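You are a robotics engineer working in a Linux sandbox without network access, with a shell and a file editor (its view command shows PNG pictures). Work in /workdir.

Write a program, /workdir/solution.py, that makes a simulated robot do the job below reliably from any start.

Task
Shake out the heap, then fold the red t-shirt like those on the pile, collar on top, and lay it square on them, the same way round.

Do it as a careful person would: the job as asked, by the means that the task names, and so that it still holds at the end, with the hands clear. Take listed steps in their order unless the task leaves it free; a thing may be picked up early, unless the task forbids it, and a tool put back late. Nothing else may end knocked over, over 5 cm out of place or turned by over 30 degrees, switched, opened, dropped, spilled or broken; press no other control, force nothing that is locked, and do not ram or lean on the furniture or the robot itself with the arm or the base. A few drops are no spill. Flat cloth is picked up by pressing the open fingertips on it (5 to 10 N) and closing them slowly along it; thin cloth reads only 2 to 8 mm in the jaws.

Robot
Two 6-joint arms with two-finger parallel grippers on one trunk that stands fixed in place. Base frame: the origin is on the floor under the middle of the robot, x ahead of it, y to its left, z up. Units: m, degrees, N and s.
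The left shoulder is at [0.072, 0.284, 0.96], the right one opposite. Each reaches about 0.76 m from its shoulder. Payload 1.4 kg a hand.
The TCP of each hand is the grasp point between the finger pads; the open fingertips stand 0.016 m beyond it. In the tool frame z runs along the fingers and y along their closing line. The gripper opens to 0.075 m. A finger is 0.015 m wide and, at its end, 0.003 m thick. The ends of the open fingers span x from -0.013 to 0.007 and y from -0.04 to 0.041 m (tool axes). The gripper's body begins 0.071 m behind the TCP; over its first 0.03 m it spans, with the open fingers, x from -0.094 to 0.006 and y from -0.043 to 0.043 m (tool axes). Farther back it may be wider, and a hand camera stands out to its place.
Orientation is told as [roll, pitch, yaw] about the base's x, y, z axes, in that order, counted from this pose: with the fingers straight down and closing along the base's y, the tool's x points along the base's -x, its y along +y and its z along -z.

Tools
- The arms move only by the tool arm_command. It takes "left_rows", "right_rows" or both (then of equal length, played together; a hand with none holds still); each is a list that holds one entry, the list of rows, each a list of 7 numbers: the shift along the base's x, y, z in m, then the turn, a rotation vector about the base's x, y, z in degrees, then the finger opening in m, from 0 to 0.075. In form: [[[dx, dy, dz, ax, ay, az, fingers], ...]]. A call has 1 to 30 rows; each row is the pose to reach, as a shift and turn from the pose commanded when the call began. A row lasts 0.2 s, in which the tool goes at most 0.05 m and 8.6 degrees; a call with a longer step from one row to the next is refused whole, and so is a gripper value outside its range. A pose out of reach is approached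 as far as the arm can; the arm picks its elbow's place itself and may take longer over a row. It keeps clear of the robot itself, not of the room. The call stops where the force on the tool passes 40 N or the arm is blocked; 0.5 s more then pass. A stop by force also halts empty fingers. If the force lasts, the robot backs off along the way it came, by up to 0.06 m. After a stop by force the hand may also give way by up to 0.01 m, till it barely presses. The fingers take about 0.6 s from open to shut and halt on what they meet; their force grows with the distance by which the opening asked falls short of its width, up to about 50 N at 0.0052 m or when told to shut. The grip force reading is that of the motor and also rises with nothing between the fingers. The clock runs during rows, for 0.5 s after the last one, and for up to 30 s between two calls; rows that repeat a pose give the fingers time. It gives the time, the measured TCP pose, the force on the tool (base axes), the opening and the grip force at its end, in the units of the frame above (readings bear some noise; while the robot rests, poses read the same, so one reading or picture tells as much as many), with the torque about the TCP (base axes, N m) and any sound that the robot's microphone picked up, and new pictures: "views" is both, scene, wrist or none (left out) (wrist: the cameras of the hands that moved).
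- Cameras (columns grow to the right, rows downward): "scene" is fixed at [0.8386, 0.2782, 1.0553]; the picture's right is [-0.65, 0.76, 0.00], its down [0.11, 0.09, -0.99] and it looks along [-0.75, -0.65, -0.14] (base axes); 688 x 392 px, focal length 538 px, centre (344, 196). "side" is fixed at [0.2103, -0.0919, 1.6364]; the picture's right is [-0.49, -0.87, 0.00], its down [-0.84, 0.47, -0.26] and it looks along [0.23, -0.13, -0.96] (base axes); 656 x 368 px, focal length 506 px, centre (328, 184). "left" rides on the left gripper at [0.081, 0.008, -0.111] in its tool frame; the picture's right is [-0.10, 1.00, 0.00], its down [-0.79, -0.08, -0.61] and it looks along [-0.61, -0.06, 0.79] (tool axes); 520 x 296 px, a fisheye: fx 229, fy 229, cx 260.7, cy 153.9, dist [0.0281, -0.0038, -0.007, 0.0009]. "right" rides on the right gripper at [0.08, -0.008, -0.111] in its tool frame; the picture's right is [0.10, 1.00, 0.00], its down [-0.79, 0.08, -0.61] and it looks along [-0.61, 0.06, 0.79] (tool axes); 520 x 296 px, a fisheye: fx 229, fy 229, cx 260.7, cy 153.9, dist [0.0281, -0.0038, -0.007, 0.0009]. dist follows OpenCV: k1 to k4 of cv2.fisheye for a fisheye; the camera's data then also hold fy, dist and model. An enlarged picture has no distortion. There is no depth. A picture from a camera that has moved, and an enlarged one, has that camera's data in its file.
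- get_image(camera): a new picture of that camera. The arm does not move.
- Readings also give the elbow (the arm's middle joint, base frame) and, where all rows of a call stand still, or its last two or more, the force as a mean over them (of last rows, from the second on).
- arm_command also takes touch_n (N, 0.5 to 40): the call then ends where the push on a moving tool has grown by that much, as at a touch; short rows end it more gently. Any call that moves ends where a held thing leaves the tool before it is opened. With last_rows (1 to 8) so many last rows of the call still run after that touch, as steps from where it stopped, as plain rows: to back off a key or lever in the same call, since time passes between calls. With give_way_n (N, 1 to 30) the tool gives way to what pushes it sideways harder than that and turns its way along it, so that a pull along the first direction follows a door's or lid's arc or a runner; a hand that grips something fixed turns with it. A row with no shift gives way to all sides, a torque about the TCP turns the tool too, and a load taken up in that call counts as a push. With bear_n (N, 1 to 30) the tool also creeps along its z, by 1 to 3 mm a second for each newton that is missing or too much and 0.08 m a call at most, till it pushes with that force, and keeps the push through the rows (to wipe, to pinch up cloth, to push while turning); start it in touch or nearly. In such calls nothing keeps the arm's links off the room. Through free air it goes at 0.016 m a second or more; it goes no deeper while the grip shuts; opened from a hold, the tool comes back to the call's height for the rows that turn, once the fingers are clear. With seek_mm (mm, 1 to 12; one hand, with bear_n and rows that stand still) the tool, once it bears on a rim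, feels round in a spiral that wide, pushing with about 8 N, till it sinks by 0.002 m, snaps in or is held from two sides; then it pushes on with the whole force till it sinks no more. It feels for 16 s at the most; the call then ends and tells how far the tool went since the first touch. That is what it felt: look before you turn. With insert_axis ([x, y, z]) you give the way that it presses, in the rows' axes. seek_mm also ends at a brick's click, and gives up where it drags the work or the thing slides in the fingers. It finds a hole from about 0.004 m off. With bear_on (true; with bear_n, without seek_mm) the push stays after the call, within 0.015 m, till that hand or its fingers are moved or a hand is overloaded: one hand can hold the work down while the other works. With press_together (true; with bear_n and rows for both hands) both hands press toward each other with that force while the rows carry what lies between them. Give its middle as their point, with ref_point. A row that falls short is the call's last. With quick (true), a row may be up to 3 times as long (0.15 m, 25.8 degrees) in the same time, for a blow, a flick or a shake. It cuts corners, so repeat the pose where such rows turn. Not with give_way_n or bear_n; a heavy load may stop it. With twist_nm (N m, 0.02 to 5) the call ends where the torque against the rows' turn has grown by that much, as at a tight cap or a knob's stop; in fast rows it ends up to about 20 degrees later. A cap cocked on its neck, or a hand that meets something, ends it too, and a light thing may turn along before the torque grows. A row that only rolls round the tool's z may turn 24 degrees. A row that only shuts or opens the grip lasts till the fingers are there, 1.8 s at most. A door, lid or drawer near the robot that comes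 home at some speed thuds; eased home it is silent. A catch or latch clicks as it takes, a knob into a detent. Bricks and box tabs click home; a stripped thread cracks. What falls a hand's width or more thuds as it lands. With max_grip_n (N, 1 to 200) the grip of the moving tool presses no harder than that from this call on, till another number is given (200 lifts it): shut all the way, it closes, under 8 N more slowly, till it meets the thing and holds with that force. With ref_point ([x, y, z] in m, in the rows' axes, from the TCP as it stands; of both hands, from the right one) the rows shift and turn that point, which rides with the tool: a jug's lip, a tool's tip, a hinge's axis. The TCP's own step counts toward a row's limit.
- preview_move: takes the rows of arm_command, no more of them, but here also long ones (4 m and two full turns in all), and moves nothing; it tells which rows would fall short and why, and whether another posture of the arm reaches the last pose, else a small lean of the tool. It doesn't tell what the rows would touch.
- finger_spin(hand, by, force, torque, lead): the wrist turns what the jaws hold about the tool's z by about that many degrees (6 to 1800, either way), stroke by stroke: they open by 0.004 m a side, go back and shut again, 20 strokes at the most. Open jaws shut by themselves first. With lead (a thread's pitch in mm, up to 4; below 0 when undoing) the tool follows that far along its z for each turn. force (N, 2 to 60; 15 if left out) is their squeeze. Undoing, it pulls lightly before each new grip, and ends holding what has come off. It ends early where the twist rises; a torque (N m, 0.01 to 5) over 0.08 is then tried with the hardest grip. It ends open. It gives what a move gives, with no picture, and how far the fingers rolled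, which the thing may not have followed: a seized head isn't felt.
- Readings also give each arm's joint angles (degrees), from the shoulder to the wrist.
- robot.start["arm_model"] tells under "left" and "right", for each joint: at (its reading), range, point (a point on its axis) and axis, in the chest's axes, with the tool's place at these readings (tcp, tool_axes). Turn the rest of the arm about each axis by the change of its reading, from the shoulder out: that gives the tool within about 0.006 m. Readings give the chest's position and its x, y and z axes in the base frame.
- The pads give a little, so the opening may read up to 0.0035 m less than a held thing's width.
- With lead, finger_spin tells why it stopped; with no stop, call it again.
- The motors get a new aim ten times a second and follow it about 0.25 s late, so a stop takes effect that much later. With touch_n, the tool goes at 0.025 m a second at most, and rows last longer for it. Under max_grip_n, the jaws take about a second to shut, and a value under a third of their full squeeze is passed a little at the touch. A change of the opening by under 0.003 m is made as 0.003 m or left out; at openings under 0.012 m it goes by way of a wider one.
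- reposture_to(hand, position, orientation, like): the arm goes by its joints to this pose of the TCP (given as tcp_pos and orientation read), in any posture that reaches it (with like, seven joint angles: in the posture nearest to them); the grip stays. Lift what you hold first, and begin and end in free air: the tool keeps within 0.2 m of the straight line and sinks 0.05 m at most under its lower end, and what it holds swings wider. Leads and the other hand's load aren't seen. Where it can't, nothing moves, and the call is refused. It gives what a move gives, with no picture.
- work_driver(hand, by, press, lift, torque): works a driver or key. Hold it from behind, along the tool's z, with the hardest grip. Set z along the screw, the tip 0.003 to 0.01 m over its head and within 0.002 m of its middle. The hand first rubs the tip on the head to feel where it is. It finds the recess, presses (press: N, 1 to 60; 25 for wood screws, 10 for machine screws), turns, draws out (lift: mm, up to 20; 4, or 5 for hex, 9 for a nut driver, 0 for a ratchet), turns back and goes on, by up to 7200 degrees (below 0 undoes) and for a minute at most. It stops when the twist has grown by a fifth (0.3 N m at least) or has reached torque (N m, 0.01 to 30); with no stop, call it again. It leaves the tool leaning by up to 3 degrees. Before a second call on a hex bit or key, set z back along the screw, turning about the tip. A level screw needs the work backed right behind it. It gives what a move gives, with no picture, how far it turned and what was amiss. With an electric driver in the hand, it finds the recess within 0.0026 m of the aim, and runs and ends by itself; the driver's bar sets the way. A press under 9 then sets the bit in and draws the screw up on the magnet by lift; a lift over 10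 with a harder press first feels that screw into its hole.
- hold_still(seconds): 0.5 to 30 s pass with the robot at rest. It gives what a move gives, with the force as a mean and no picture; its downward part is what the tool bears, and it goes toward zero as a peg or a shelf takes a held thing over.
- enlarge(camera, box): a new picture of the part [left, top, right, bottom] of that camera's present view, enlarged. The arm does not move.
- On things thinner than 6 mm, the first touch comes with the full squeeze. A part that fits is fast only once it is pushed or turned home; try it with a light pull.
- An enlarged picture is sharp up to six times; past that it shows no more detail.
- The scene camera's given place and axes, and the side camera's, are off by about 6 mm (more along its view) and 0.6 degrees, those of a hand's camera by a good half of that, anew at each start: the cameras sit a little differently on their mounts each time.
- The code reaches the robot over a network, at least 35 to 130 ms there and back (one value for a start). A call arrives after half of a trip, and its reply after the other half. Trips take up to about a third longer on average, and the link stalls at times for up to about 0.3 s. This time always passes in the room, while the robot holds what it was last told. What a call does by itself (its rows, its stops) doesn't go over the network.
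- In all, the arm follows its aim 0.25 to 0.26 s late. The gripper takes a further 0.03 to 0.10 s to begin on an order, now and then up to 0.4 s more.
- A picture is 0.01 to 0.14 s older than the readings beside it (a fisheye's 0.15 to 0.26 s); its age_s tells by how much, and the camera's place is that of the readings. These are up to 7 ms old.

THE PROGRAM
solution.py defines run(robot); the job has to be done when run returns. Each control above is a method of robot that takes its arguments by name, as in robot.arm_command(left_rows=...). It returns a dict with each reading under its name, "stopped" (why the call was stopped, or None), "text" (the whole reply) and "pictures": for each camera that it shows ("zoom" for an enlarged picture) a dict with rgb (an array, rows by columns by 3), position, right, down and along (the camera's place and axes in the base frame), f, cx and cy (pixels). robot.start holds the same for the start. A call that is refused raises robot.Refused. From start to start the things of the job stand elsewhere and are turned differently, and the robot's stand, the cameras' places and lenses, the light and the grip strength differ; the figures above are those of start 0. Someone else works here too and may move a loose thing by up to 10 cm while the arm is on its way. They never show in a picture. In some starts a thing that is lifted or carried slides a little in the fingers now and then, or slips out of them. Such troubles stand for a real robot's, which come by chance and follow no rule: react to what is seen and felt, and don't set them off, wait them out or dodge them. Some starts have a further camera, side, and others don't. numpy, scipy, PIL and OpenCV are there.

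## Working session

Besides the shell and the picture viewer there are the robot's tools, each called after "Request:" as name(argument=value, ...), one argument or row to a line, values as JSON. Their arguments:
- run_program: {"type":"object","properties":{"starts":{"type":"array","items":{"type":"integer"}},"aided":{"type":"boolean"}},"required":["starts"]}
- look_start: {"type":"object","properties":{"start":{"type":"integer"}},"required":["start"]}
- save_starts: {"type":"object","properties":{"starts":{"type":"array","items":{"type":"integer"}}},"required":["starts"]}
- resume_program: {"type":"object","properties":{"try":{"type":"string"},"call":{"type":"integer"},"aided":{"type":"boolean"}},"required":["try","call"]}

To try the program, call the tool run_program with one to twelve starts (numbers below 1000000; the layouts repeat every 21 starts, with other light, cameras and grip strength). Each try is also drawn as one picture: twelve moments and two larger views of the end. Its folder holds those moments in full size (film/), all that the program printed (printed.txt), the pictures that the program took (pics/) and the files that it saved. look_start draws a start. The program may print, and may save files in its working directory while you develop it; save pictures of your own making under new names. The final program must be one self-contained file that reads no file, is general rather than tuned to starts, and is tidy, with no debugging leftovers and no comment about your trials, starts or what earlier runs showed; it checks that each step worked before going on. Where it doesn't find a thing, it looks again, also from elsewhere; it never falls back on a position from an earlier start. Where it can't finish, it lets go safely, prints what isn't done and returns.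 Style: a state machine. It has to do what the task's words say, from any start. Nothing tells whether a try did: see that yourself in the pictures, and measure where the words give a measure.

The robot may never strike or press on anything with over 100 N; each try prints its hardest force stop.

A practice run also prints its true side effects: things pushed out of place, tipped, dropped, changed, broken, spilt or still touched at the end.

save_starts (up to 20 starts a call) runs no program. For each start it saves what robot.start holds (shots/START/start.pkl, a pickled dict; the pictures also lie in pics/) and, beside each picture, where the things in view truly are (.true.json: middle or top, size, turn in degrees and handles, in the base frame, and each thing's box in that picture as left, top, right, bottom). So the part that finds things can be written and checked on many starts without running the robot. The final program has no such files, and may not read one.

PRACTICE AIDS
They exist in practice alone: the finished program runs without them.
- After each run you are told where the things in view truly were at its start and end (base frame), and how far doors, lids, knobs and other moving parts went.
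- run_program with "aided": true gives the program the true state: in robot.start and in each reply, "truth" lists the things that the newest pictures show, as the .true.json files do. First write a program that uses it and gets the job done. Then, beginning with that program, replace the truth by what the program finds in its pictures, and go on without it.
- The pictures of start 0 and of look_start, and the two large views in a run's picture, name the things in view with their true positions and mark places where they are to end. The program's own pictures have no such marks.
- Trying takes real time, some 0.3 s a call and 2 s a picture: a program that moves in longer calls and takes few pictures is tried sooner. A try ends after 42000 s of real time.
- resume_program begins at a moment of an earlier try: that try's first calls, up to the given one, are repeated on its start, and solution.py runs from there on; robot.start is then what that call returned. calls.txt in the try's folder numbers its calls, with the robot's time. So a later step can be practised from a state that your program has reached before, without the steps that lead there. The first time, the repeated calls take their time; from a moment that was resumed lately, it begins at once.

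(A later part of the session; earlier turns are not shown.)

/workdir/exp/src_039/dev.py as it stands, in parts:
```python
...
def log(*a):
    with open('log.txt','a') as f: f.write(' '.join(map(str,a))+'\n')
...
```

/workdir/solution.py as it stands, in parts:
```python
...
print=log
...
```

View /workdir/view/a.jpg

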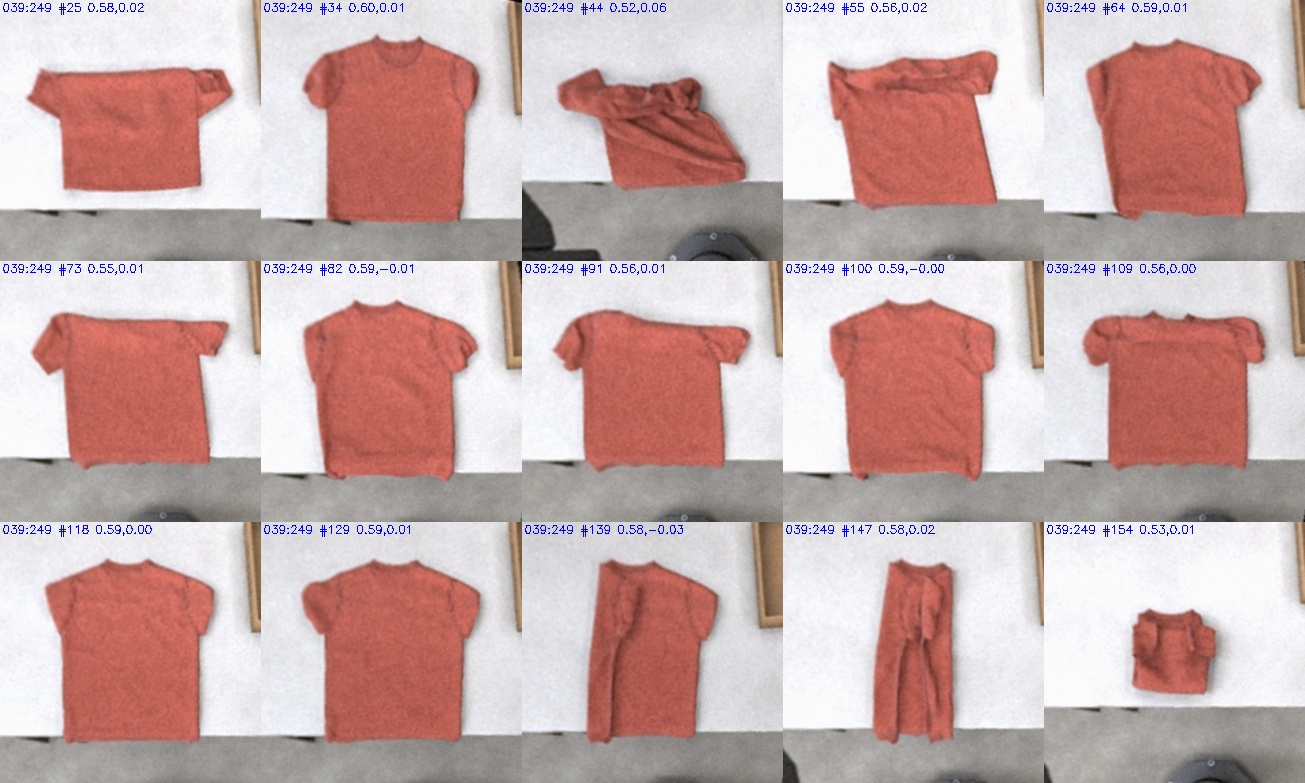

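```bash
cd /workdir; cat src/p1_geom.py | sed -n 60,189p; grep -v '^#' runs/039_start235/log.txt | grep -v offset | cut -c1-170 | sed -n 7,62p
```

```text
def towards(angle):
    return turned(np.array([1., 0.]), angle)


def at_height(xy, z):
    xy = np.asarray(xy, float)[..., :2]
    return np.concatenate([xy, np.full(xy.shape[:-1] + (1,), z)], -1)


class Frame:
    """A place and heading on the table: u runs along the heading, v to its left."""

    def __init__(self, x, y, angle):
        self.origin, self.angle = np.array([x, y], float), float(angle)
        self.axes, self.place = rz(angle)[:2, :2], np.array([x, y, angle], float)

    def world(self, uv):
        return self.origin + np.asarray(uv, float) @ self.axes.T

    def local(self, xy):
        return (np.asarray(xy, float)[..., :2] - self.origin) @ self.axes

    def moved(self, uv, turn=0.):
        return Frame(*self.world(uv), self.angle + turn)

    def seen_from(self, frame):
        """The shift and turn that move the other frame onto this one."""
        return frame.local(self.origin), wrap(self.angle - frame.angle)


# -------------------------------------------------------------- kinematics

DOWN = np.diag([-1., 1., -1.])
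SIDE = {'left': 1., 'right': -1.}
BASE = {'left': np.array([0.06, 0.3, 0.96]), 'right': np.array([0.06, -0.3, 0.96])}
UPPER_ARM, FOREARM, FOREARM_RISE, WRIST_LINK = 0.264, 0.245, 0.06, 0.074
WRIST_TO_TCP = np.array([0.044, 0., 0.1663])
TCP_TO_CAMERA = np.array([0.081, 0., -0.111])
TRUNK_FRONT, TRUNK_TOP, TRUNK_HALF_WIDTH = 0.165, 0.93, 0.47
FINGERTIP = 0.016
JOINT_LOW = np.array([-148., -88., 30., -88., 2., -118.])  # a straighter elbow misreads forces
JOINT_HIGH = np.array([173., 118., 175., 88., 178., 118.])


def tool(yaw=0., lean=0., roll=0.):
    """Fingers down, leaned towards the heading `yaw`, closing across it unless rolled."""
    return rz(yaw) @ ry(-lean) @ rz(roll) @ DOWN


def forward(hand, q):
    s = -SIDE[hand]
    R = rz(s * q[0])
    p = BASE[hand] + R @ [0.02, 0, 0]
    R = R @ ry(q[1])
    p = p + R @ [0, 0, UPPER_ARM]
    R = R @ ry(q[2] - 90)
    p = p + R @ [FOREARM, 0, FOREARM_RISE]
    R = R @ ry(q[3] - 90)
    p = p + R @ [0, 0, -WRIST_LINK]
    R = R @ rx(-s * (q[4] - 90)) @ rz(-s * q[5]) @ DOWN
    return p + R @ WRIST_TO_TCP, R


def inverse(hand, p, R):
    s = -SIDE[hand]
    w = p - R @ WRIST_TO_TCP - BASE[hand]
    azimuth = heading(w)
    M = rz(-azimuth) @ R @ DOWN
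    pitch = np.arctan2(M[0, 2], M[2, 2])
    swing = np.degrees(np.arcsin(np.clip(-M[1, 2], -1, 1)))
    roll = np.degrees(np.arctan2(M[1, 0], M[1, 1]))
    x = np.hypot(w[0], w[1]) - 0.02 + WRIST_LINK * np.sin(pitch)
    z = w[2] + WRIST_LINK * np.cos(pitch)
    fore = np.hypot(FOREARM, FOREARM_RISE)
    c = (x * x + z * z - UPPER_ARM ** 2 - fore ** 2) / (2 * UPPER_ARM * fore)
    if abs(c) > 1:
        return None
    bend = np.arccos(c)
    q2 = np.degrees(np.arctan2(x, z) - np.arctan2(fore * np.sin(bend), UPPER_ARM + fore * c))
    q3 = np.degrees(bend + np.arctan2(FOREARM_RISE, FOREARM))
    return np.array([s * azimuth, q2, q3, np.degrees(pitch) - q2 - q3 + 180, 90 - s * swing, -s * roll])


def misplacement(hand, joints, errors):
    """How the hand is truly turned (a rotation vector) and shifted if its joints are off their readings by these errors."""
    (p, R), (true_p, true_R) = forward(hand, joints), forward(hand, joints + errors)
    return to_rotvec(true_R @ R.T), true_p - p


def slack(hand, p, R):
    """Degrees left to the nearest joint limit; negative when the pose is out of reach."""
    q = inverse(hand, np.asarray(p, float), R)
    return -99. if q is None else min((q - JOINT_LOW).min(), (JOINT_HIGH - q).min())


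def within_reach(hand, p, R, most=0.06):
    """The pose itself or, if it lies just beyond the arm's reach, the nearest one towards the shoulder."""
    inward = unit(BASE[hand] - p + R @ WRIST_TO_TCP)
    for distance in np.arange(0, most, 0.002):
        if inverse(hand, p + (distance - 0.003) * inward, R) is not None and slack(hand, p + distance * inward, R) > 0.5:
            return p + distance * inward, R
    return p, R


def trunk_gap(p, R):
    """How far the hand's camera and wrist stay in front of the trunk."""
    return min((p + R @ TCP_TO_CAMERA)[0] - 0.02, (p - R @ WRIST_TO_TCP)[0] - 0.037) - TRUNK_FRONT


def arms_gap(poses):
    """Roughly the clearance between the two arms in these poses."""
    def points(hand, p, R):
        q = inverse(hand, p, R)
        turn = rz(-SIDE[hand] * q[0])
        shoulder = BASE[hand] + turn @ [0.02, 0, 0]
        elbow, forearm = shoulder + turn @ ry(q[1]) @ [0, 0, UPPER_ARM], turn @ ry(q[1] + q[2] - 90)
        bend, wrist = elbow + forearm @ [FOREARM, 0, FOREARM_RISE], p - R @ WRIST_TO_TCP
        links = ((shoulder, elbow), (elbow + forearm @ [0.05, 0, FOREARM_RISE], bend), (bend, wrist), (wrist, p),
                 (p - 0.11 * R[:, 2], p + R @ TCP_TO_CAMERA))
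        return np.vstack([np.linspace(*link, 9) for link in links])

    left, right = (points(h, *poses[h]) for h in HANDS)
    radii = np.repeat([0.06, 0.047, 0.061, 0.02, 0.012], 9)
    return (np.linalg.norm(left[:, None] - right, axis=-1) - radii - radii[:, None]).min()


def read_pose(reply, hand):
    turn = Rotation.from_euler('xyz', reply[hand + '_orientation'], degrees=True)
    return np.array(reply[hand + '_tcp_pos']), turn.as_matrix() @ DOWN
  > slide_tray . Box([ 0.571  0.069 77.745] [0.253 0.193]) Frame([ 0.79 -0.39  0.  ])
== park_tray call 9 t 42 min 2
    find_tray . . -> Box([ 0.782 -0.376  0.635] [0.249 0.194])
== inspect_shirt call 10 t 46 min 2
    find_cloth . . -> area 0.026 len 0.186 hem 0.00
  >> shake_by_ends .
    held stretch 0.280 half_span 0.227 [-112, -60]
    held shake half_span 0.227 [-112, -60]
    held stretch 0.280 half_span 0.227 [-112, -60]
    held lay_away 0.356 half_span 0.227 [-112, -60]
== inspect_shirt call 24 t 82 min 20
    find_cloth . . -> area 0.095 len 0.294 hem 0.88
    body Frame([ 0.413  0.011 -4.336]) half 0.159 neck [0.252 0.004] sleeves [0.228, 0.228] ['a shoulder is turned in', 'a shoulder is turned in']
  >> shake_by_hem . ([0.433 0.164], [ 0.405 -0.144])
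    held stretch 0.150 half_span 0.150 [5, 5]
    held draw_to 0.356 half_span 0.150 [5, 5]
    held fling 0.356 half_span 0.150 [5, 5]
== inspect_shirt call 33 t 114 min 32
    find_cloth . . -> area 0.134 len 0.424 hem 0.96
    body Frame([ 0.36  -0.     0.945]) half 0.157 neck [0.407 0.001] sleeves [0.191, 0.205] [None, None]
    neckline . . Frame([0.767 0.007 0.945]) 0.746 -> (11.288427, -0.004)
  >> turn_over .
  > fold_side . . Frame([ 0.36  -0.     0.945]) left {'left': array([0.305, 0.174]), 'right': array([0.021, 0.144])}
== inspect_shirt call 43 t 152 min 47
    find_cloth . . -> area 0.084 len 0.328 hem 0.85
  >> shake_by_ends . ([0.663 0.25 ], [ 0.667 -0.064])
    held stretch 0.280 half_span 0.197 [-4, 22]
    held shake half_span 0.197 [-4, 22]
    held stretch 0.280 half_span 0.200 [-4, 22]
    held lay_away 0.356 half_span 0.200 [-4, 22]
== inspect_shirt call 54 t 189 min 60
    find_cloth . . -> area 0.124 len 0.392 hem 0.94
    body Frame([ 0.329 -0.013  0.115]) half 0.158 neck [0.364 0.012] sleeves [0.22, 0.19] ['a shoulder is turned in', 'a shoulder is turned in']
  >> shake_by_hem . ([0.335 0.15 ], [ 0.329 -0.168])
    held stretch 0.150 half_span 0.150 [0, 0]
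    held draw_to 0.356 half_span 0.150 [0, 0]
    held fling 0.356 half_span 0.150 [0, 0]
== inspect_shirt call 63 t 216 min 67
    find_cloth . . -> area 0.133 len 0.428 hem 0.82
    body Frame([ 0.338  0.002 -1.92 ]) half 0.155 neck [0.408 0.009] sleeves [0.217, 0.191] [None, None]
    neckline . . Frame([ 0.747 -0.002 -1.92 ]) 0.746 -> (3.8366933, 0.006)
== fold_left call 65 t 221 min 67
    find_cloth . . -> area 0.133 len 0.428 hem 0.83
  > fold_side . . Frame([ 0.337 -0.001 -0.448]) left {'left': array([0.315, 0.194]), 'right': array([0.025, 0.148])}
== fold_right call 73 t 253 min 77
    find_cloth . . -> area 0.099 len 0.424 hem 0.60
  > fold_side . . Frame([ 0.335  0.011 -0.531]) right {'right': array([0.322, 0.179]), 'left': array([0.021, 0.145])}
== fold_in_half call 81 t 284 min 86
    find_cloth . . -> area 0.074 len 0.424 hem 0.00
    body Frame([ 0.335 -0.006  0.675]) half 0.091 neck [0.403 0.003] sleeves [0.093, 0.104] 
    widths 1 [0.09, 0.092, 0.091, 0.091, 0.089, 0.088]
    widths -1 [0.086, 0.093, 0.098, 0.099, 0.102, 0.108]
  > fold_hem_to_collar . . Frame([ 0.335 -0.006  1.168]) 0.341
== turn_round call 88 t 307 min 94
    find_cloth . . -> area 0.039 len 0.206 hem 0.34
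    find_parcel <<run_path>.TopView object at 0x7fcd16203c50> -> Box([ 0.528 -0.011 86.494] [0.202 0.189])
```

```bash
cd /workdir; python3 tops.py -c 6 -p 0.0028 039_start235 | tail -1
```

```text
(no output)
```

View /workdir/view/a.jpg

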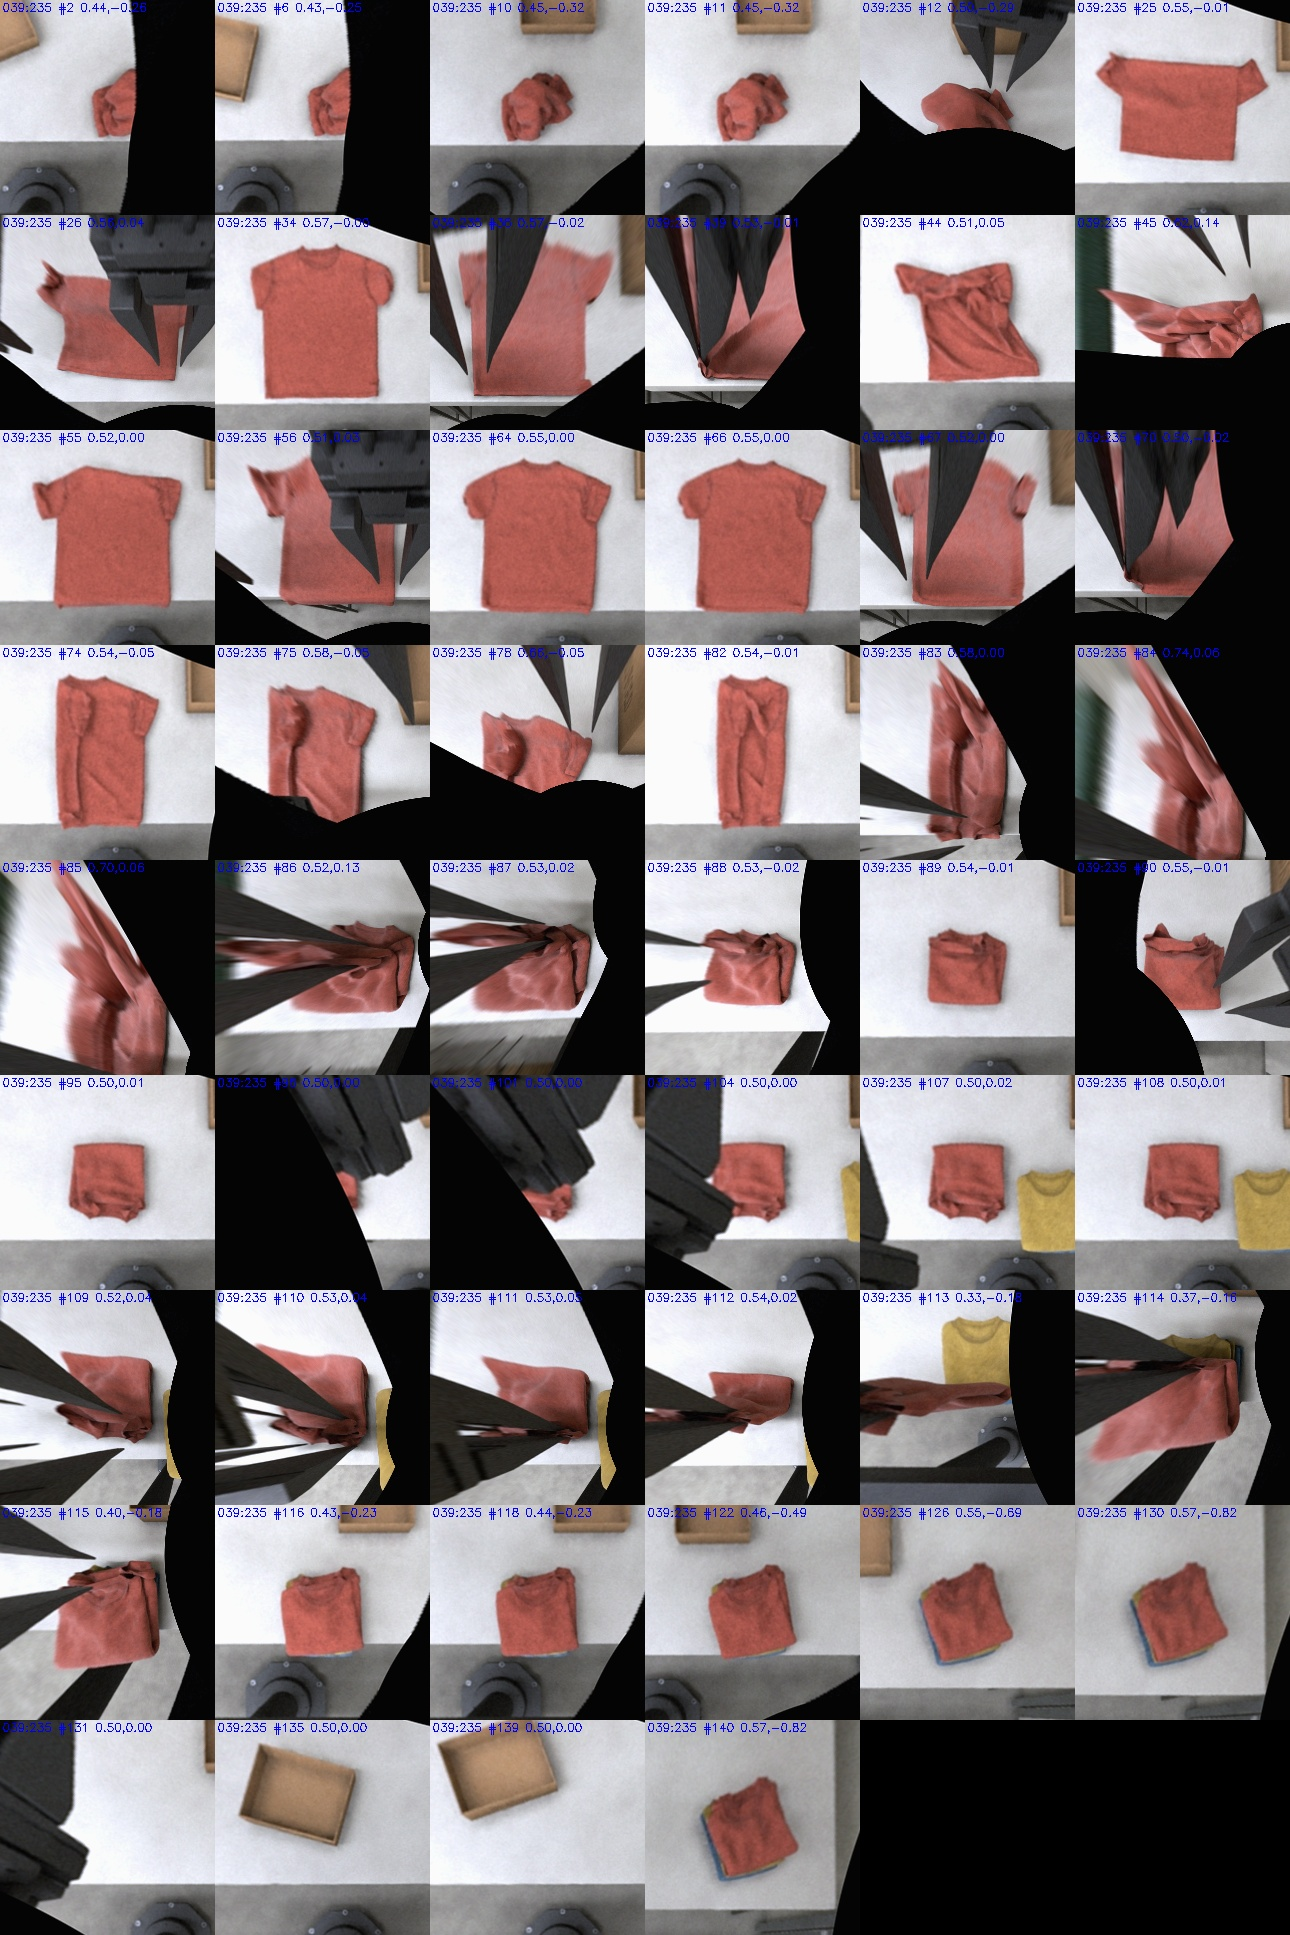

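```bash
cd /workdir; cat /tmp/h39.py; for s in 236 238 266 231; do awk '/== stack/{f=1} /== check_stack/{f=0} f' runs/039_start$s/log.txt | cut -c1-215; echo; done
```

```text
"""h39.py RUN N,N which cams cols [size]: peek pictures of lay_on_pile; which = offsets from the last hover call (0 hover,1 press,2 pinch,3 check,4 hang,5 laid,6 end)"""
import sys,cv2,numpy as np,re
sys.path.insert(0,'/workdir')
from tops import *
run,which,cam,cols=sys.argv[1],[int(w) for w in sys.argv[3].split(',')],sys.argv[4].split(','),int(sys.argv[5]); ims=[]; size=int(sys.argv[6]) if len(sys.argv)>6 else 300
for s in sys.argv[2].split(','):
    R=f'{run}_start{s}'; L=load(R); n=0; chk=None
    for l in open(f'/workdir/runs/{R}/log.txt'):
        if l.startswith('#'): n=int(l[1:].split()[0])
        if 'behind left' in l: chk=n
        if l.startswith('== check_stack'): last=n; break
    for c in cam:
      for w in which:
        n=chk-3+w if w<5 else last-6+w; r=L[n][3]
        if c not in r['pictures']: continue
        P=r['pictures'][c]; im=P['rgb'][...,::-1].copy()
        if c in('scene','side'):
            m=(np.array(r['left_tcp_pos'])+r['right_tcp_pos'])/2-[0,0,{4:.11,6:.1}.get(w,0)]-([.06,0,0] if w in(5,6) else 0)
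            d=m-P['position']; z=d@P['along']; u,v=int(P['cx']+P['f']*(d@P['right'])/z),int(P['cy']+P['f']*(d@P['down'])/z); h=int(P['f']*.17/z)
            im=np.pad(im,((400,400),(400,400),(0,0)))[400+v-h:400+v+h,400+u-h:400+u+h]; im=cv2.resize(im,(size,size),interpolation=cv2.INTER_CUBIC)
        else: im=cv2.resize(im[10:250,70:450],None,fx=size/380,fy=size/380,interpolation=cv2.INTER_CUBIC)
        im=(255*np.clip(im/np.percentile(im,96),0,1)**.8).astype(np.uint8)
        cv2.putText(im,f"{s} #{n} {c}",(2,11),0,.4,(255,0,0),1); ims.append(im)
sheet(ims,cols)
== stack call 99 t 347 min 104
#100 t349.7 10s | r [ 0.339 -0.022  1.342] F[0 0 1] w0.0 g39 
    find_cloth . . -> area 0.040 len 0.230 hem 0.00
    find_parcel <<run_path>.TopView object at 0x7f9340803c50> -> Box([ 0.479  0.014 88.186] [0.182 0.215])
  > lay_on_pile . . Box([  0.479   0.014 178.186] [0.215 0.182]) Box([ 0.421 -0.221  6.441] [0.207 0.163])
#101 t353.7 14s | l [0.398 0.095 0.809] F[3 0 0] w67.0 g0 | r [ 0.389 -0.053  0.813] F[-2 -2  0] w66.8 g0 
    offset left [0.398 0.083 0.746] [-0.  0.]
    offset right [ 0.394 -0.045  0.746] [-0.002 -0.004]
#102 t356.2 49s | l [0.399 0.092 0.76 ] F[-2  4  9] w67.0 g0 | r [ 0.393 -0.049  0.763] F[-1 -1  6] w66.8 g0 
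#103 t359.9 162s | l [0.393 0.093 0.772] F[ 0  0 -2] w4.3 g7 | r [ 0.392 -0.051  0.775] F[ 2  1 -2] w7.7 g30 
#104 t361.5 58s | l [0.436 0.093 0.826] F[ 0 -1 -1] w4.3 g6 | r [ 0.433 -0.054  0.83 ] F[-2  0 -2] w7.7 g31 
    behind left Frame([  0.371   0.02  358.186]) red 0.00 seen 1.00 False
    behind right Frame([  0.371   0.02  358.186]) red 0.00 seen 1.00 False
    lay_on opening 0.067 length 0.215 hanging 0.158 aside 0.002 {'left': array([-0.001, -0.002]), 'right': array([-0.001, -0.002])}
#105 t365.4 114s | l [ 0.283 -0.152  1.017] F[-1  4 -2] w4.3 g7 | r [ 0.297 -0.305  1.019] F[0 1 0] w7.7 g30 
#106 t369.8 158s | l [ 0.46  -0.139  0.822] F[-5  3  1] w4.3 g6 | r [ 0.475 -0.29   0.825] F[-4  0  0] w7.7 g30 
#107 t372.8 75s | l [ 0.518 -0.011  0.934] F[ 8 -3  0] w30.3 g0 | r [ 0.529 -0.289  0.899] F[-1  0 -1] w29.6 g0 

== stack call 104 t 369 min 112
#105 t371.8 7s | r [ 0.339 -0.03   1.343] F[ 0 -1 -3] w0.0 g40 
    find_cloth . . -> area 0.040 len 0.232 hem 0.00
    find_parcel <<run_path>.TopView object at 0x7f225027b6b0> -> Box([ 0.475  0.011 89.75 ] [0.183 0.216])
  > lay_on_pile . . Box([  0.475   0.011 179.75 ] [0.216 0.183]) Box([ 0.419 -0.222  7.061] [0.202 0.17 ])
#106 t375.7 11s | l [0.394 0.072 0.815] F[0 1 2] w69.7 g0 | r [ 0.386 -0.065  0.817] F[-2 -2  1] w70.0 g0 
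    offset left [0.39  0.068 0.746] [ 0.005 -0.   ]
    offset right [ 0.39  -0.06   0.746] [ 0.004 -0.001]
#107 t378.8 59s | l [0.399 0.069 0.767] F[-1  2  9] w69.7 g0 | r [ 0.395 -0.061  0.764] F[-4 -2  5] w69.1 g0 
#108 t382.3 140s | l [0.408 0.063 0.772] F[0 0 1] w13.2 g2 | r [ 0.406 -0.055  0.768] F[0 0 0] w13.0 g4 stopped in row 4 (right hand): the held thing left the tool; the commanded pose is now the measured one stopped
stack: stopped in row 4 (right hand): the held thing left the tool; the commanded pose is now the measured one
#109 t384.3 58s | l [0.395 0.098 0.863] F[-1 -1 -2] w30.1 g0 | r [ 0.393 -0.075  0.869] F[ 0  0 -2] w29.9 g0 
== stack call 109 t 384 min 116
#110 t387.9 11s | l [0.379 0.353 1.208] F[ 0  0 -2] w0.0 g40 | r [ 0.338 -0.028  1.343] F[2 1 1] w0.0 g40 
    find_cloth . . -> area 0.038 len 0.220 hem 0.00
    find_parcel <<run_path>.TopView object at 0x7f2265e9bc50> -> Box([ 0.473  0.011 90.86 ] [0.182 0.211])
  > lay_on_pile . . Box([   0.473    0.011 -179.14 ] [0.211 0.182]) Box([ 0.419 -0.222  7.061] [0.202 0.17 ])
#111 t391.9 12s | l [0.395 0.074 0.814] F[0 1 2] w59.6 g0 | r [ 0.389 -0.07   0.813] F[-1 -2  0] w60.3 g0 
    offset left [0.397 0.068 0.746] [-0.002 -0.   ]
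    offset right [ 0.399 -0.06   0.746] [ 0.004 -0.003]
#112 t394.4 43s | l [0.4   0.07  0.766] F[-1  2  9] w59.6 g0 | r [ 0.398 -0.065  0.763] F[-2 -2  8] w60.3 g0 
#113 t398.1 176s | l [0.396 0.072 0.777] F[ 1 -1 -2] w6.6 g21 | r [ 0.395 -0.067  0.775] F[ 0  0 -2] w7.5 g20 
#114 t399.7 68s | l [0.435 0.079 0.828] F[ 0 -1 -2] w6.6 g20 | r [ 0.438 -0.068  0.833] F[-2 -1 -2] w7.5 g20 
    behind left Frame([0.376 0.004 0.86 ]) red 0.00 seen 1.00 False
    behind right Frame([0.376 0.004 0.86 ]) red 0.00 seen 1.00 False
    lay_on opening 0.060 length 0.211 hanging 0.152 aside -0.006 {'left': array([ 0.001, -0.001]), 'right': array([ 0.001, -0.001])}
#115 t403.5 140s | l [ 0.274 -0.165  1.015] F[-3  6 -3] w6.6 g20 | r [ 0.295 -0.318  1.01 ] F[3 1 3] w7.5 g20 
#116 t407.9 177s | l [ 0.459 -0.158  0.827] F[-7  4  0] w6.6 g20 | r [ 0.469 -0.304  0.823] F[-4  0  1] w7.5 g20 
#117 t411.1 116s | l [ 0.506 -0.022  0.94 ] F[ 9 -4  2] w29.7 g0 | r [ 0.527 -0.298  0.898] F[2 0 0] w30.4 g0 

== stack call 71 t 262 min 77
#72 t264.7 10s | r [ 0.339 -0.026  1.343] F[ 0 -2  0] w0.0 g42 
    find_cloth . . -> area 0.038 len 0.236 hem 0.00
    find_parcel <<run_path>.TopView object at 0x7fac55aafc50> -> Box([ 0.47   0.015 89.4  ] [0.172 0.214])
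  > lay_on_pile . . Box([  0.47    0.015 179.4  ] [0.214 0.172]) Box([ 0.419 -0.225  4.488] [0.201 0.171])
#73 t268.6 14s | l [0.386 0.077 0.819] F[0 0 2] w65.1 g0 | r [ 0.378 -0.066  0.814] F[-1 -1  1] w65.1 g0 
    offset left [0.384 0.072 0.746] [ 0.002 -0.   ]
    offset right [ 0.383 -0.056  0.746] [ 0.002 -0.001]
#74 t271.1 55s | l [0.395 0.071 0.77 ] F[-3  3  8] w65.1 g0 | r [ 0.385 -0.062  0.763] F[-2 -2  6] w65.1 g0 
#75 t274.0 125s | l [0.407 0.063 0.781] F[1 1 1] w12.7 g6 | r [ 0.387 -0.059  0.76 ] F[-1  0  0] w14.9 g0 stopped in row 4 (left hand): the held thing left the tool; the commanded pose is now the measured one stoppe
stack: stopped in row 4 (left hand): the held thing left the tool; the commanded pose is now the measured one
#76 t276.0 64s | l [0.39  0.1   0.868] F[-2  0 -2] w29.5 g0 | r [ 0.378 -0.078  0.864] F[ 0  1 -2] w29.8 g0 
== stack call 76 t 276 min 81
#77 t279.6 12s | l [0.375 0.352 1.202] F[ 1  0 -2] w0.0 g44 | r [ 0.338 -0.025  1.342] F[1 1 3] w0.0 g44 
    find_cloth . . -> area 0.035 len 0.224 hem 0.00
    find_parcel <<run_path>.TopView object at 0x7fac55aafc50> -> Box([ 0.47   0.013 87.796] [0.171 0.209])
  > lay_on_pile . . Box([  0.47    0.013 177.796] [0.209 0.171]) Box([ 0.419 -0.225  4.488] [0.201 0.171])
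#78 t283.6 12s | l [0.386 0.075 0.81 ] F[-1  2  1] w59.5 g0 | r [ 0.384 -0.069  0.812] F[-2 -3  1] w59.5 g0 
    offset left [0.392 0.068 0.746] [ 0.002 -0.   ]
    offset right [ 0.387 -0.06   0.746] [ 0.002 -0.003]
#79 t286.0 62s | l [0.398 0.068 0.768] F[-3  3  9] w59.5 g0 | r [ 0.388 -0.067  0.762] F[-3 -2  8] w59.5 g0 
#80 t294.0 363s | l [0.395 0.069 0.779] F[ 4 -1 -2] w7.1 g58 | r [ 0.384 -0.069  0.775] F[ 1  1 -3] w4.0 g58 
#81 t295.7 86s | l [0.431 0.074 0.828] F[ 2 -1 -1] w7.1 g58 | r [ 0.428 -0.07   0.831] F[ 0  1 -1] w4.0 g58 
    behind left Frame([  0.367   0.005 357.796]) red 0.00 seen 1.00 False
    behind right Frame([  0.367   0.005 357.796]) red 0.00 seen 1.00 False
    lay_on opening 0.060 length 0.209 hanging 0.155 aside -0.011 {'left': array([ 0.002, -0.001]), 'right': array([ 0.002, -0.001])}
#82 t299.5 161s | l [ 0.277 -0.175  1.022] F[-3  4 -3] w7.1 g58 | r [ 0.295 -0.321  1.016] F[0 1 0] w4.0 g58 
#83 t303.9 230s | l [ 0.456 -0.171  0.833] F[-10   7   1] w7.1 g58 | r [ 0.472 -0.31   0.823] F[-4  0  0] w3.7 g58 
#84 t307.1 162s | l [ 0.512 -0.036  0.944] F[ 4 -2  1] w30.1 g0 | r [ 0.527 -0.312  0.896] F[-2  0 -2] w29.8 g0 

== stack call 111 t 382 min 108
#112 t385.1 6s | r [ 0.342 -0.027  1.344] F[1 0 2] w0.0 g39 
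    find_cloth . . -> area 0.039 len 0.242 hem 0.00
    find_parcel <<run_path>.TopView object at 0x7fc6e2a83c50> -> Box([0.481 0.013 8.292] [0.217 0.177])
  > lay_on_pile . . Box([   0.481    0.013 -171.708] [0.217 0.177]) Box([ 0.415 -0.224  4.288] [0.202 0.171])
#113 t389.1 9s | l [0.382 0.059 0.815] F[-2  1 -1] w70.7 g0 | r [ 0.406 -0.074  0.817] F[0 0 1] w71.1 g0 
    offset left [0.389 0.056 0.746] [0.01  0.001]
    offset right [ 0.407 -0.07   0.746] [ 0.008 -0.006]
#114 t391.5 38s | l [0.401 0.049 0.77 ] F[-1  1  6] w70.4 g0 | r [ 0.417 -0.073  0.762] F[-1  0  6] w71.1 g0 
#115 t395.2 148s | l [0.397 0.051 0.784] F[-1  0 -1] w8.5 g31 | r [ 0.415 -0.074  0.776] F[ 1  0 -3] w7.8 g22 
#116 t396.8 71s | l [0.436 0.06  0.833] F[-1 -1 -1] w8.2 g30 | r [ 0.457 -0.068  0.832] F[-3  1 -1] w7.8 g23 
    behind left Frame([ 0.371 -0.011  8.292]) red 0.00 seen 1.00 False
    behind right Frame([ 0.371 -0.011  8.292]) red 0.00 seen 1.00 False
    lay_on opening 0.071 length 0.217 hanging 0.158 aside -0.008 {'left': array([ 0.009, -0.002]), 'right': array([ 0.009, -0.002])}
#117 t400.8 140s | l [ 0.279 -0.182  1.032] F[-3  5 -4] w8.2 g30 | r [ 0.296 -0.31   1.02 ] F[2 2 1] w7.8 g23 
#118 t405.3 198s | l [ 0.454 -0.171  0.832] F[-6  3  0] w8.2 g30 | r [ 0.472 -0.297  0.826] F[-5  2  1] w7.8 g23 
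#119 t408.3 111s | l [ 0.507 -0.033  0.944] F[ 8 -3  1] w30.3 g0 | r [ 0.531 -0.305  0.9  ] F[-3  0 -2] w29.6 g0 
```

```bash
cd /workdir; cat > /tmp/w4.py <<'E'
import re,glob,sys,numpy as np
num=lambda l:[float(x) for x in re.findall(r'-?\d+\.?\d*(?:e[-+]\d+)?',l)]
wrap=lambda a,p=180:(a+p/2)%p-p/2
for run in sys.argv[1:]:
  for d in sorted(glob.glob(f'/workdir/runs/{run}_start*')):
    s=int(d.split('start')[1]); st=''; o={}; last=''; hs=[]; tries=0
    for l in open(d+'/log.txt').read().split('\n'):
        if l.startswith('=='): st=l.split()[1]
        if st in('take_off','return_pile'): break
        if l.startswith('#'): last=l; hs.append(l) if st=='stack' else 0
        if '> lay_on_pile' in l: a=num(l); o['parcel']=a[:5]; o['pile']=a[5:10]; tries+=1
        m=re.match(r'\s+offset (\w+)',l)
        if m and st=='stack': o[m[1]]=num(l)[3:5]
        if 'behind left' in l: o['w']=[float(x) for x in re.findall(r' w(\d+\.\d)',last)]; o['end']=num(l)[:3]
        if 'lay_on opening' in l: o['lay']=num(l)[:4]
        if 'find_parcel' in l and 'Box' in l and st=='check_stack': o['red']=num(l.split('Box')[1])
    if 'red' not in o: continue
    P,R=o['pile'],o['red']; c,sn=np.cos(np.radians(P[2])),np.sin(np.radians(P[2])); dx,dy=R[0]-P[0],R[1]-P[1]; t=wrap(R[2]-P[2],90); size=R[3:5] if abs(wrap(R[2]-P[2]))<45 else R[4:2:-1]
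    q=[np.array(num(x)) for x in re.findall(r'[lr] \[(.*?)\]',hs[-2])] if run=='039' else None
    print(run,s,'%2d'%(s%21),'tries',tries,'w',o['w'],'parcel %+5.1f %.3f %.3f'%(wrap(o['parcel'][2]),*o['parcel'][3:5]),'pile %+5.1f'%P[2],'off',[round(1000*x) for x in o['left']+o['right']],'| u %+3.0f v %+3.0f turn %+4.1f'%(1000*(c*dx+sn*dy),1000*(c*dy-sn*dx),t),'size',size,o.get('lay'))
E
python3 /tmp/w4.py 038 039
```

```text
038 224 14 tries 1 w [4.9, 4.4] parcel  +6.7 0.226 0.175 pile  +2.2 off [3, 0, 10, -4] | u  -4 v +13 turn +2.2 size [0.203, 0.174] None
038 225 15 tries 1 w [4.0, 7.0] parcel  +3.4 0.206 0.177 pile  +4.7 off [-1, 0, 4, -3] | u  +9 v  -9 turn +6.3 size [0.203, 0.174] None
038 232  1 tries 1 w [4.0, 7.8] parcel  +2.3 0.201 0.171 pile  +6.2 off [6, 0, 2, 1] | u +20 v  -2 turn +2.2 size [0.2, 0.178] None
038 233  2 tries 1 w [4.4, 7.6] parcel  -5.3 0.210 0.173 pile  +3.5 off [-4, 0, 2, -3] | u  +6 v  -6 turn +3.8 size [0.209, 0.18] None
038 234  3 tries 1 w [7.3, 7.0] parcel  -2.8 0.212 0.182 pile  +4.3 off [5, 0, 4, -3] | u  +3 v  +2 turn +1.5 size [0.203, 0.185] None
038 239  8 tries 1 w [7.0, 5.3] parcel  +0.7 0.214 0.168 pile  +1.6 off [8, 0, 6, -4] | u  +0 v  +3 turn +0.1 size [0.2, 0.166] None
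038 240  9 tries 2 w [7.8, 8.1] parcel  -0.1 0.207 0.172 pile  +1.8 off [2, 0, 0, -2] | u  +5 v  +3 turn -3.8 size [0.204, 0.178] None
038 241 10 tries 1 w [4.5, 6.7] parcel  -0.9 0.209 0.183 pile  +3.1 off [0, 0, 2, -3] | u  +6 v  -1 turn -1.5 size [0.207, 0.186] None
038 243 12 tries 1 w [5.3, 7.1] parcel -13.7 0.208 0.183 pile  +2.9 off [-4, 1, -10, 4] | u  +1 v  -0 turn -0.0 size [0.204, 0.191] None
038 245 14 tries 1 w [4.6, 4.0] parcel  +5.9 0.221 0.175 pile  +2.7 off [-4, 0, 6, -3] | u -11 v  +8 turn +3.6 size [0.198, 0.169] None
038 246 15 tries 1 w [5.4, 7.1] parcel  +0.5 0.205 0.179 pile  +7.9 off [-10, 0, -2, 0] | u  -6 v -11 turn +12.5 size [0.202, 0.178] None
038 254  2 tries 1 w [5.8, 6.7] parcel  -1.7 0.208 0.173 pile  +2.7 off [3, 0, 0, -5] | u  +7 v  -0 turn -2.2 size [0.201, 0.173] None
039 231  0 tries 1 w [8.2, 7.8] parcel  +8.3 0.217 0.177 pile  +4.3 off [10, 1, 8, -6] | u  -1 v +11 turn +0.6 size [0.202, 0.177] [0.071, 0.217, 0.158, -0.008]
039 235  4 tries 1 w [6.8, 8.0] parcel  -1.4 0.198 0.196 pile  +2.7 off [10, -1, 6, -4] | u  +1 v  -3 turn +2.3 size [0.2, 0.2] [0.06, 0.198, 0.15, -0.005]
039 236  5 tries 1 w [4.3, 7.7] parcel  -1.8 0.215 0.182 pile  +6.4 off [0, 0, -2, -4] | u -16 v -15 turn +6.7 size [0.198, 0.178] [0.067, 0.215, 0.158, 0.002]
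039 237  6 tries 2 w [6.6, 8.1] parcel -11.2 0.199 0.187 pile  +3.3 off [4, -1, -4, -1] | u  +5 v  -7 turn -0.9 size [0.207, 0.191] [0.06, 0.199, 0.144, -0.001]
039 238  7 tries 2 w [6.6, 7.5] parcel  +0.9 0.211 0.182 pile  +7.1 off [-2, 0, 4, -3] | u  +2 v  -2 turn -0.4 size [0.203, 0.19] [0.06, 0.211, 0.152, -0.006]
039 242 11 tries 1 w [3.4, 8.0] parcel  -0.1 0.217 0.197 pile  +4.3 off [-2, 0, 0, 0] | u  +4 v -12 turn -1.6 size [0.196, 0.193] [0.07, 0.217, 0.157, 0.007]
039 244 13 tries 1 w [6.1, 6.1] parcel  +0.4 0.209 0.193 pile  +5.9 off [0, 0, 0, 0] | u +15 v  -1 turn +0.2 size [0.202, 0.197] [0.06, 0.209, 0.161, -0.007]
039 248 17 tries 1 w [7.4, 6.2] parcel  +5.0 0.204 0.184 pile  +4.1 off [-4, 0, 2, -1] | u  +9 v  +1 turn -0.2 size [0.206, 0.193] [0.06, 0.204, 0.158, -0.006]
039 250 19 tries 1 w [4.5, 7.6] parcel  -1.4 0.204 0.166 pile  +6.2 off [0, 0, 0, 1] | u  +9 v  -2 turn +1.7 size [0.205, 0.168] [0.06, 0.204, 0.154, -0.002]
039 251 20 tries 1 w [4.8, 7.1] parcel -13.4 0.204 0.188 pile  +3.4 off [-1, 0, 0, 1] | u +16 v  -6 turn -2.5 size [0.204, 0.185] [0.06, 0.204, 0.158, 0.009]
039 266 14 tries 2 w [7.1, 4.0] parcel  -2.2 0.209 0.171 pile  +4.5 off [2, 0, 2, -3] | u  -8 v  -1 turn +3.4 size [0.196, 0.17] [0.06, 0.209, 0.155, -0.011]
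```

```bash
cd /workdir; python3 /tmp/h39.py 039 236,231,242,250 3,4,5,6 scene 4 260
```

```text
(no output)
```

View /workdir/view/a.jpg

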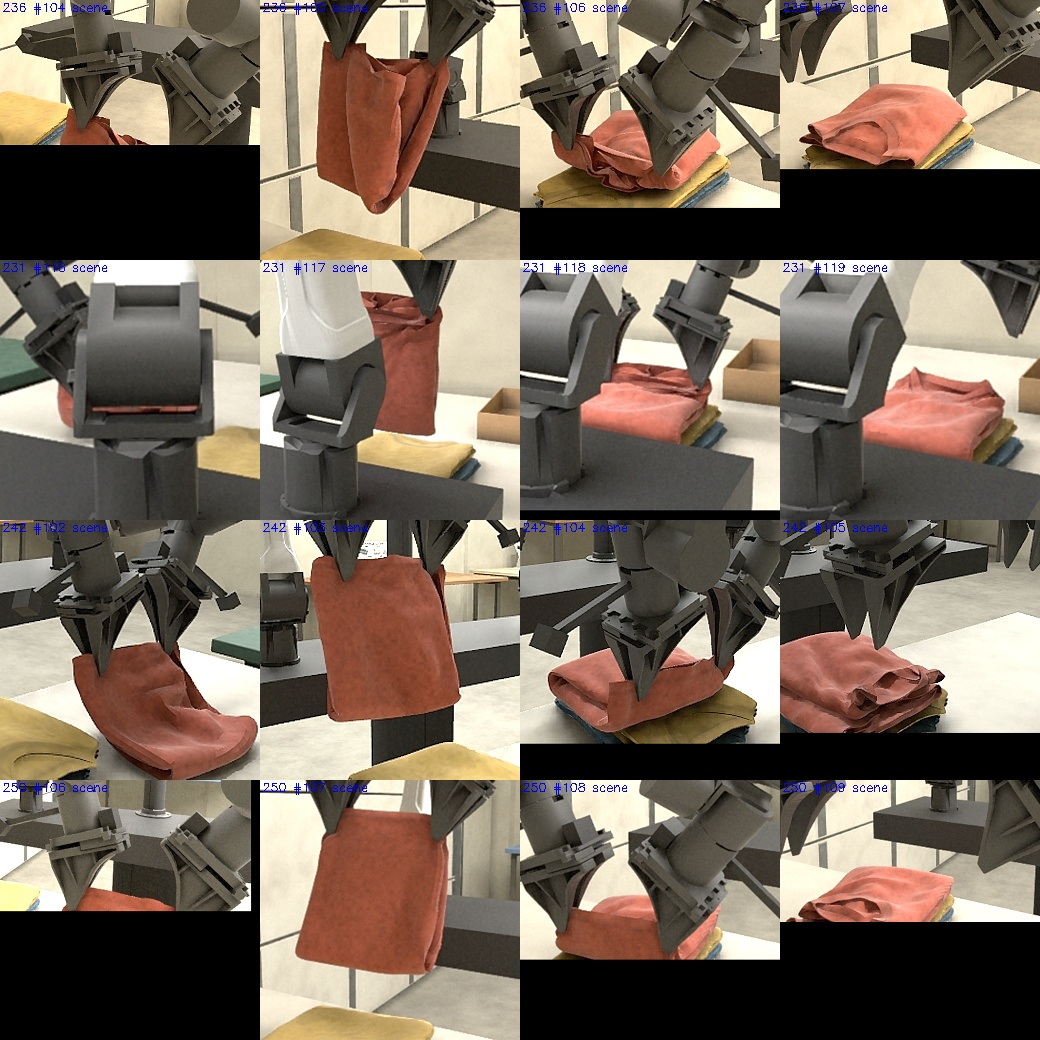

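```bash
cd /workdir; python3 /tmp/h44.py 038 224,225,232,233,234,239,240,241,243,245,246,254 4 >/dev/null; diff <(sed -n '/def fold_hem_to_collar/,/^def swing/p' exp/src_038/p6_moves.py) <(sed -n '/def fold_hem_to_collar/,/^def swing/p' src/p6_moves.py)
```

```text
7c7
<     offsets = pinch(path, cloth, across(strip, start, PINCH_Z, half), 0.045, thickness=0.0015)
---
>     offsets = pinch(path, cloth, across(strip, start, PINCH_Z, half), 0.045, thickness=0.0015, side_by_side=True)
18,19c18,20
<     let_go(path).to(at(1, 0.77, -30, beyond=0.045), step=0.02).by(0.07 * UP)
<     path.each_by({h: np.array([-0.09, SIDE[h] * 0.08, 0.04]) for h in HANDS}).run()
---
>     let_go(path).run()
>     path.to(at(1, 0.77, -30, beyond=0.055), step=0.02).run()
>     path.by(0.07 * UP).each_by({h: np.array([-0.09, SIDE[h] * 0.08, 0.04]) for h in HANDS}).run()
```

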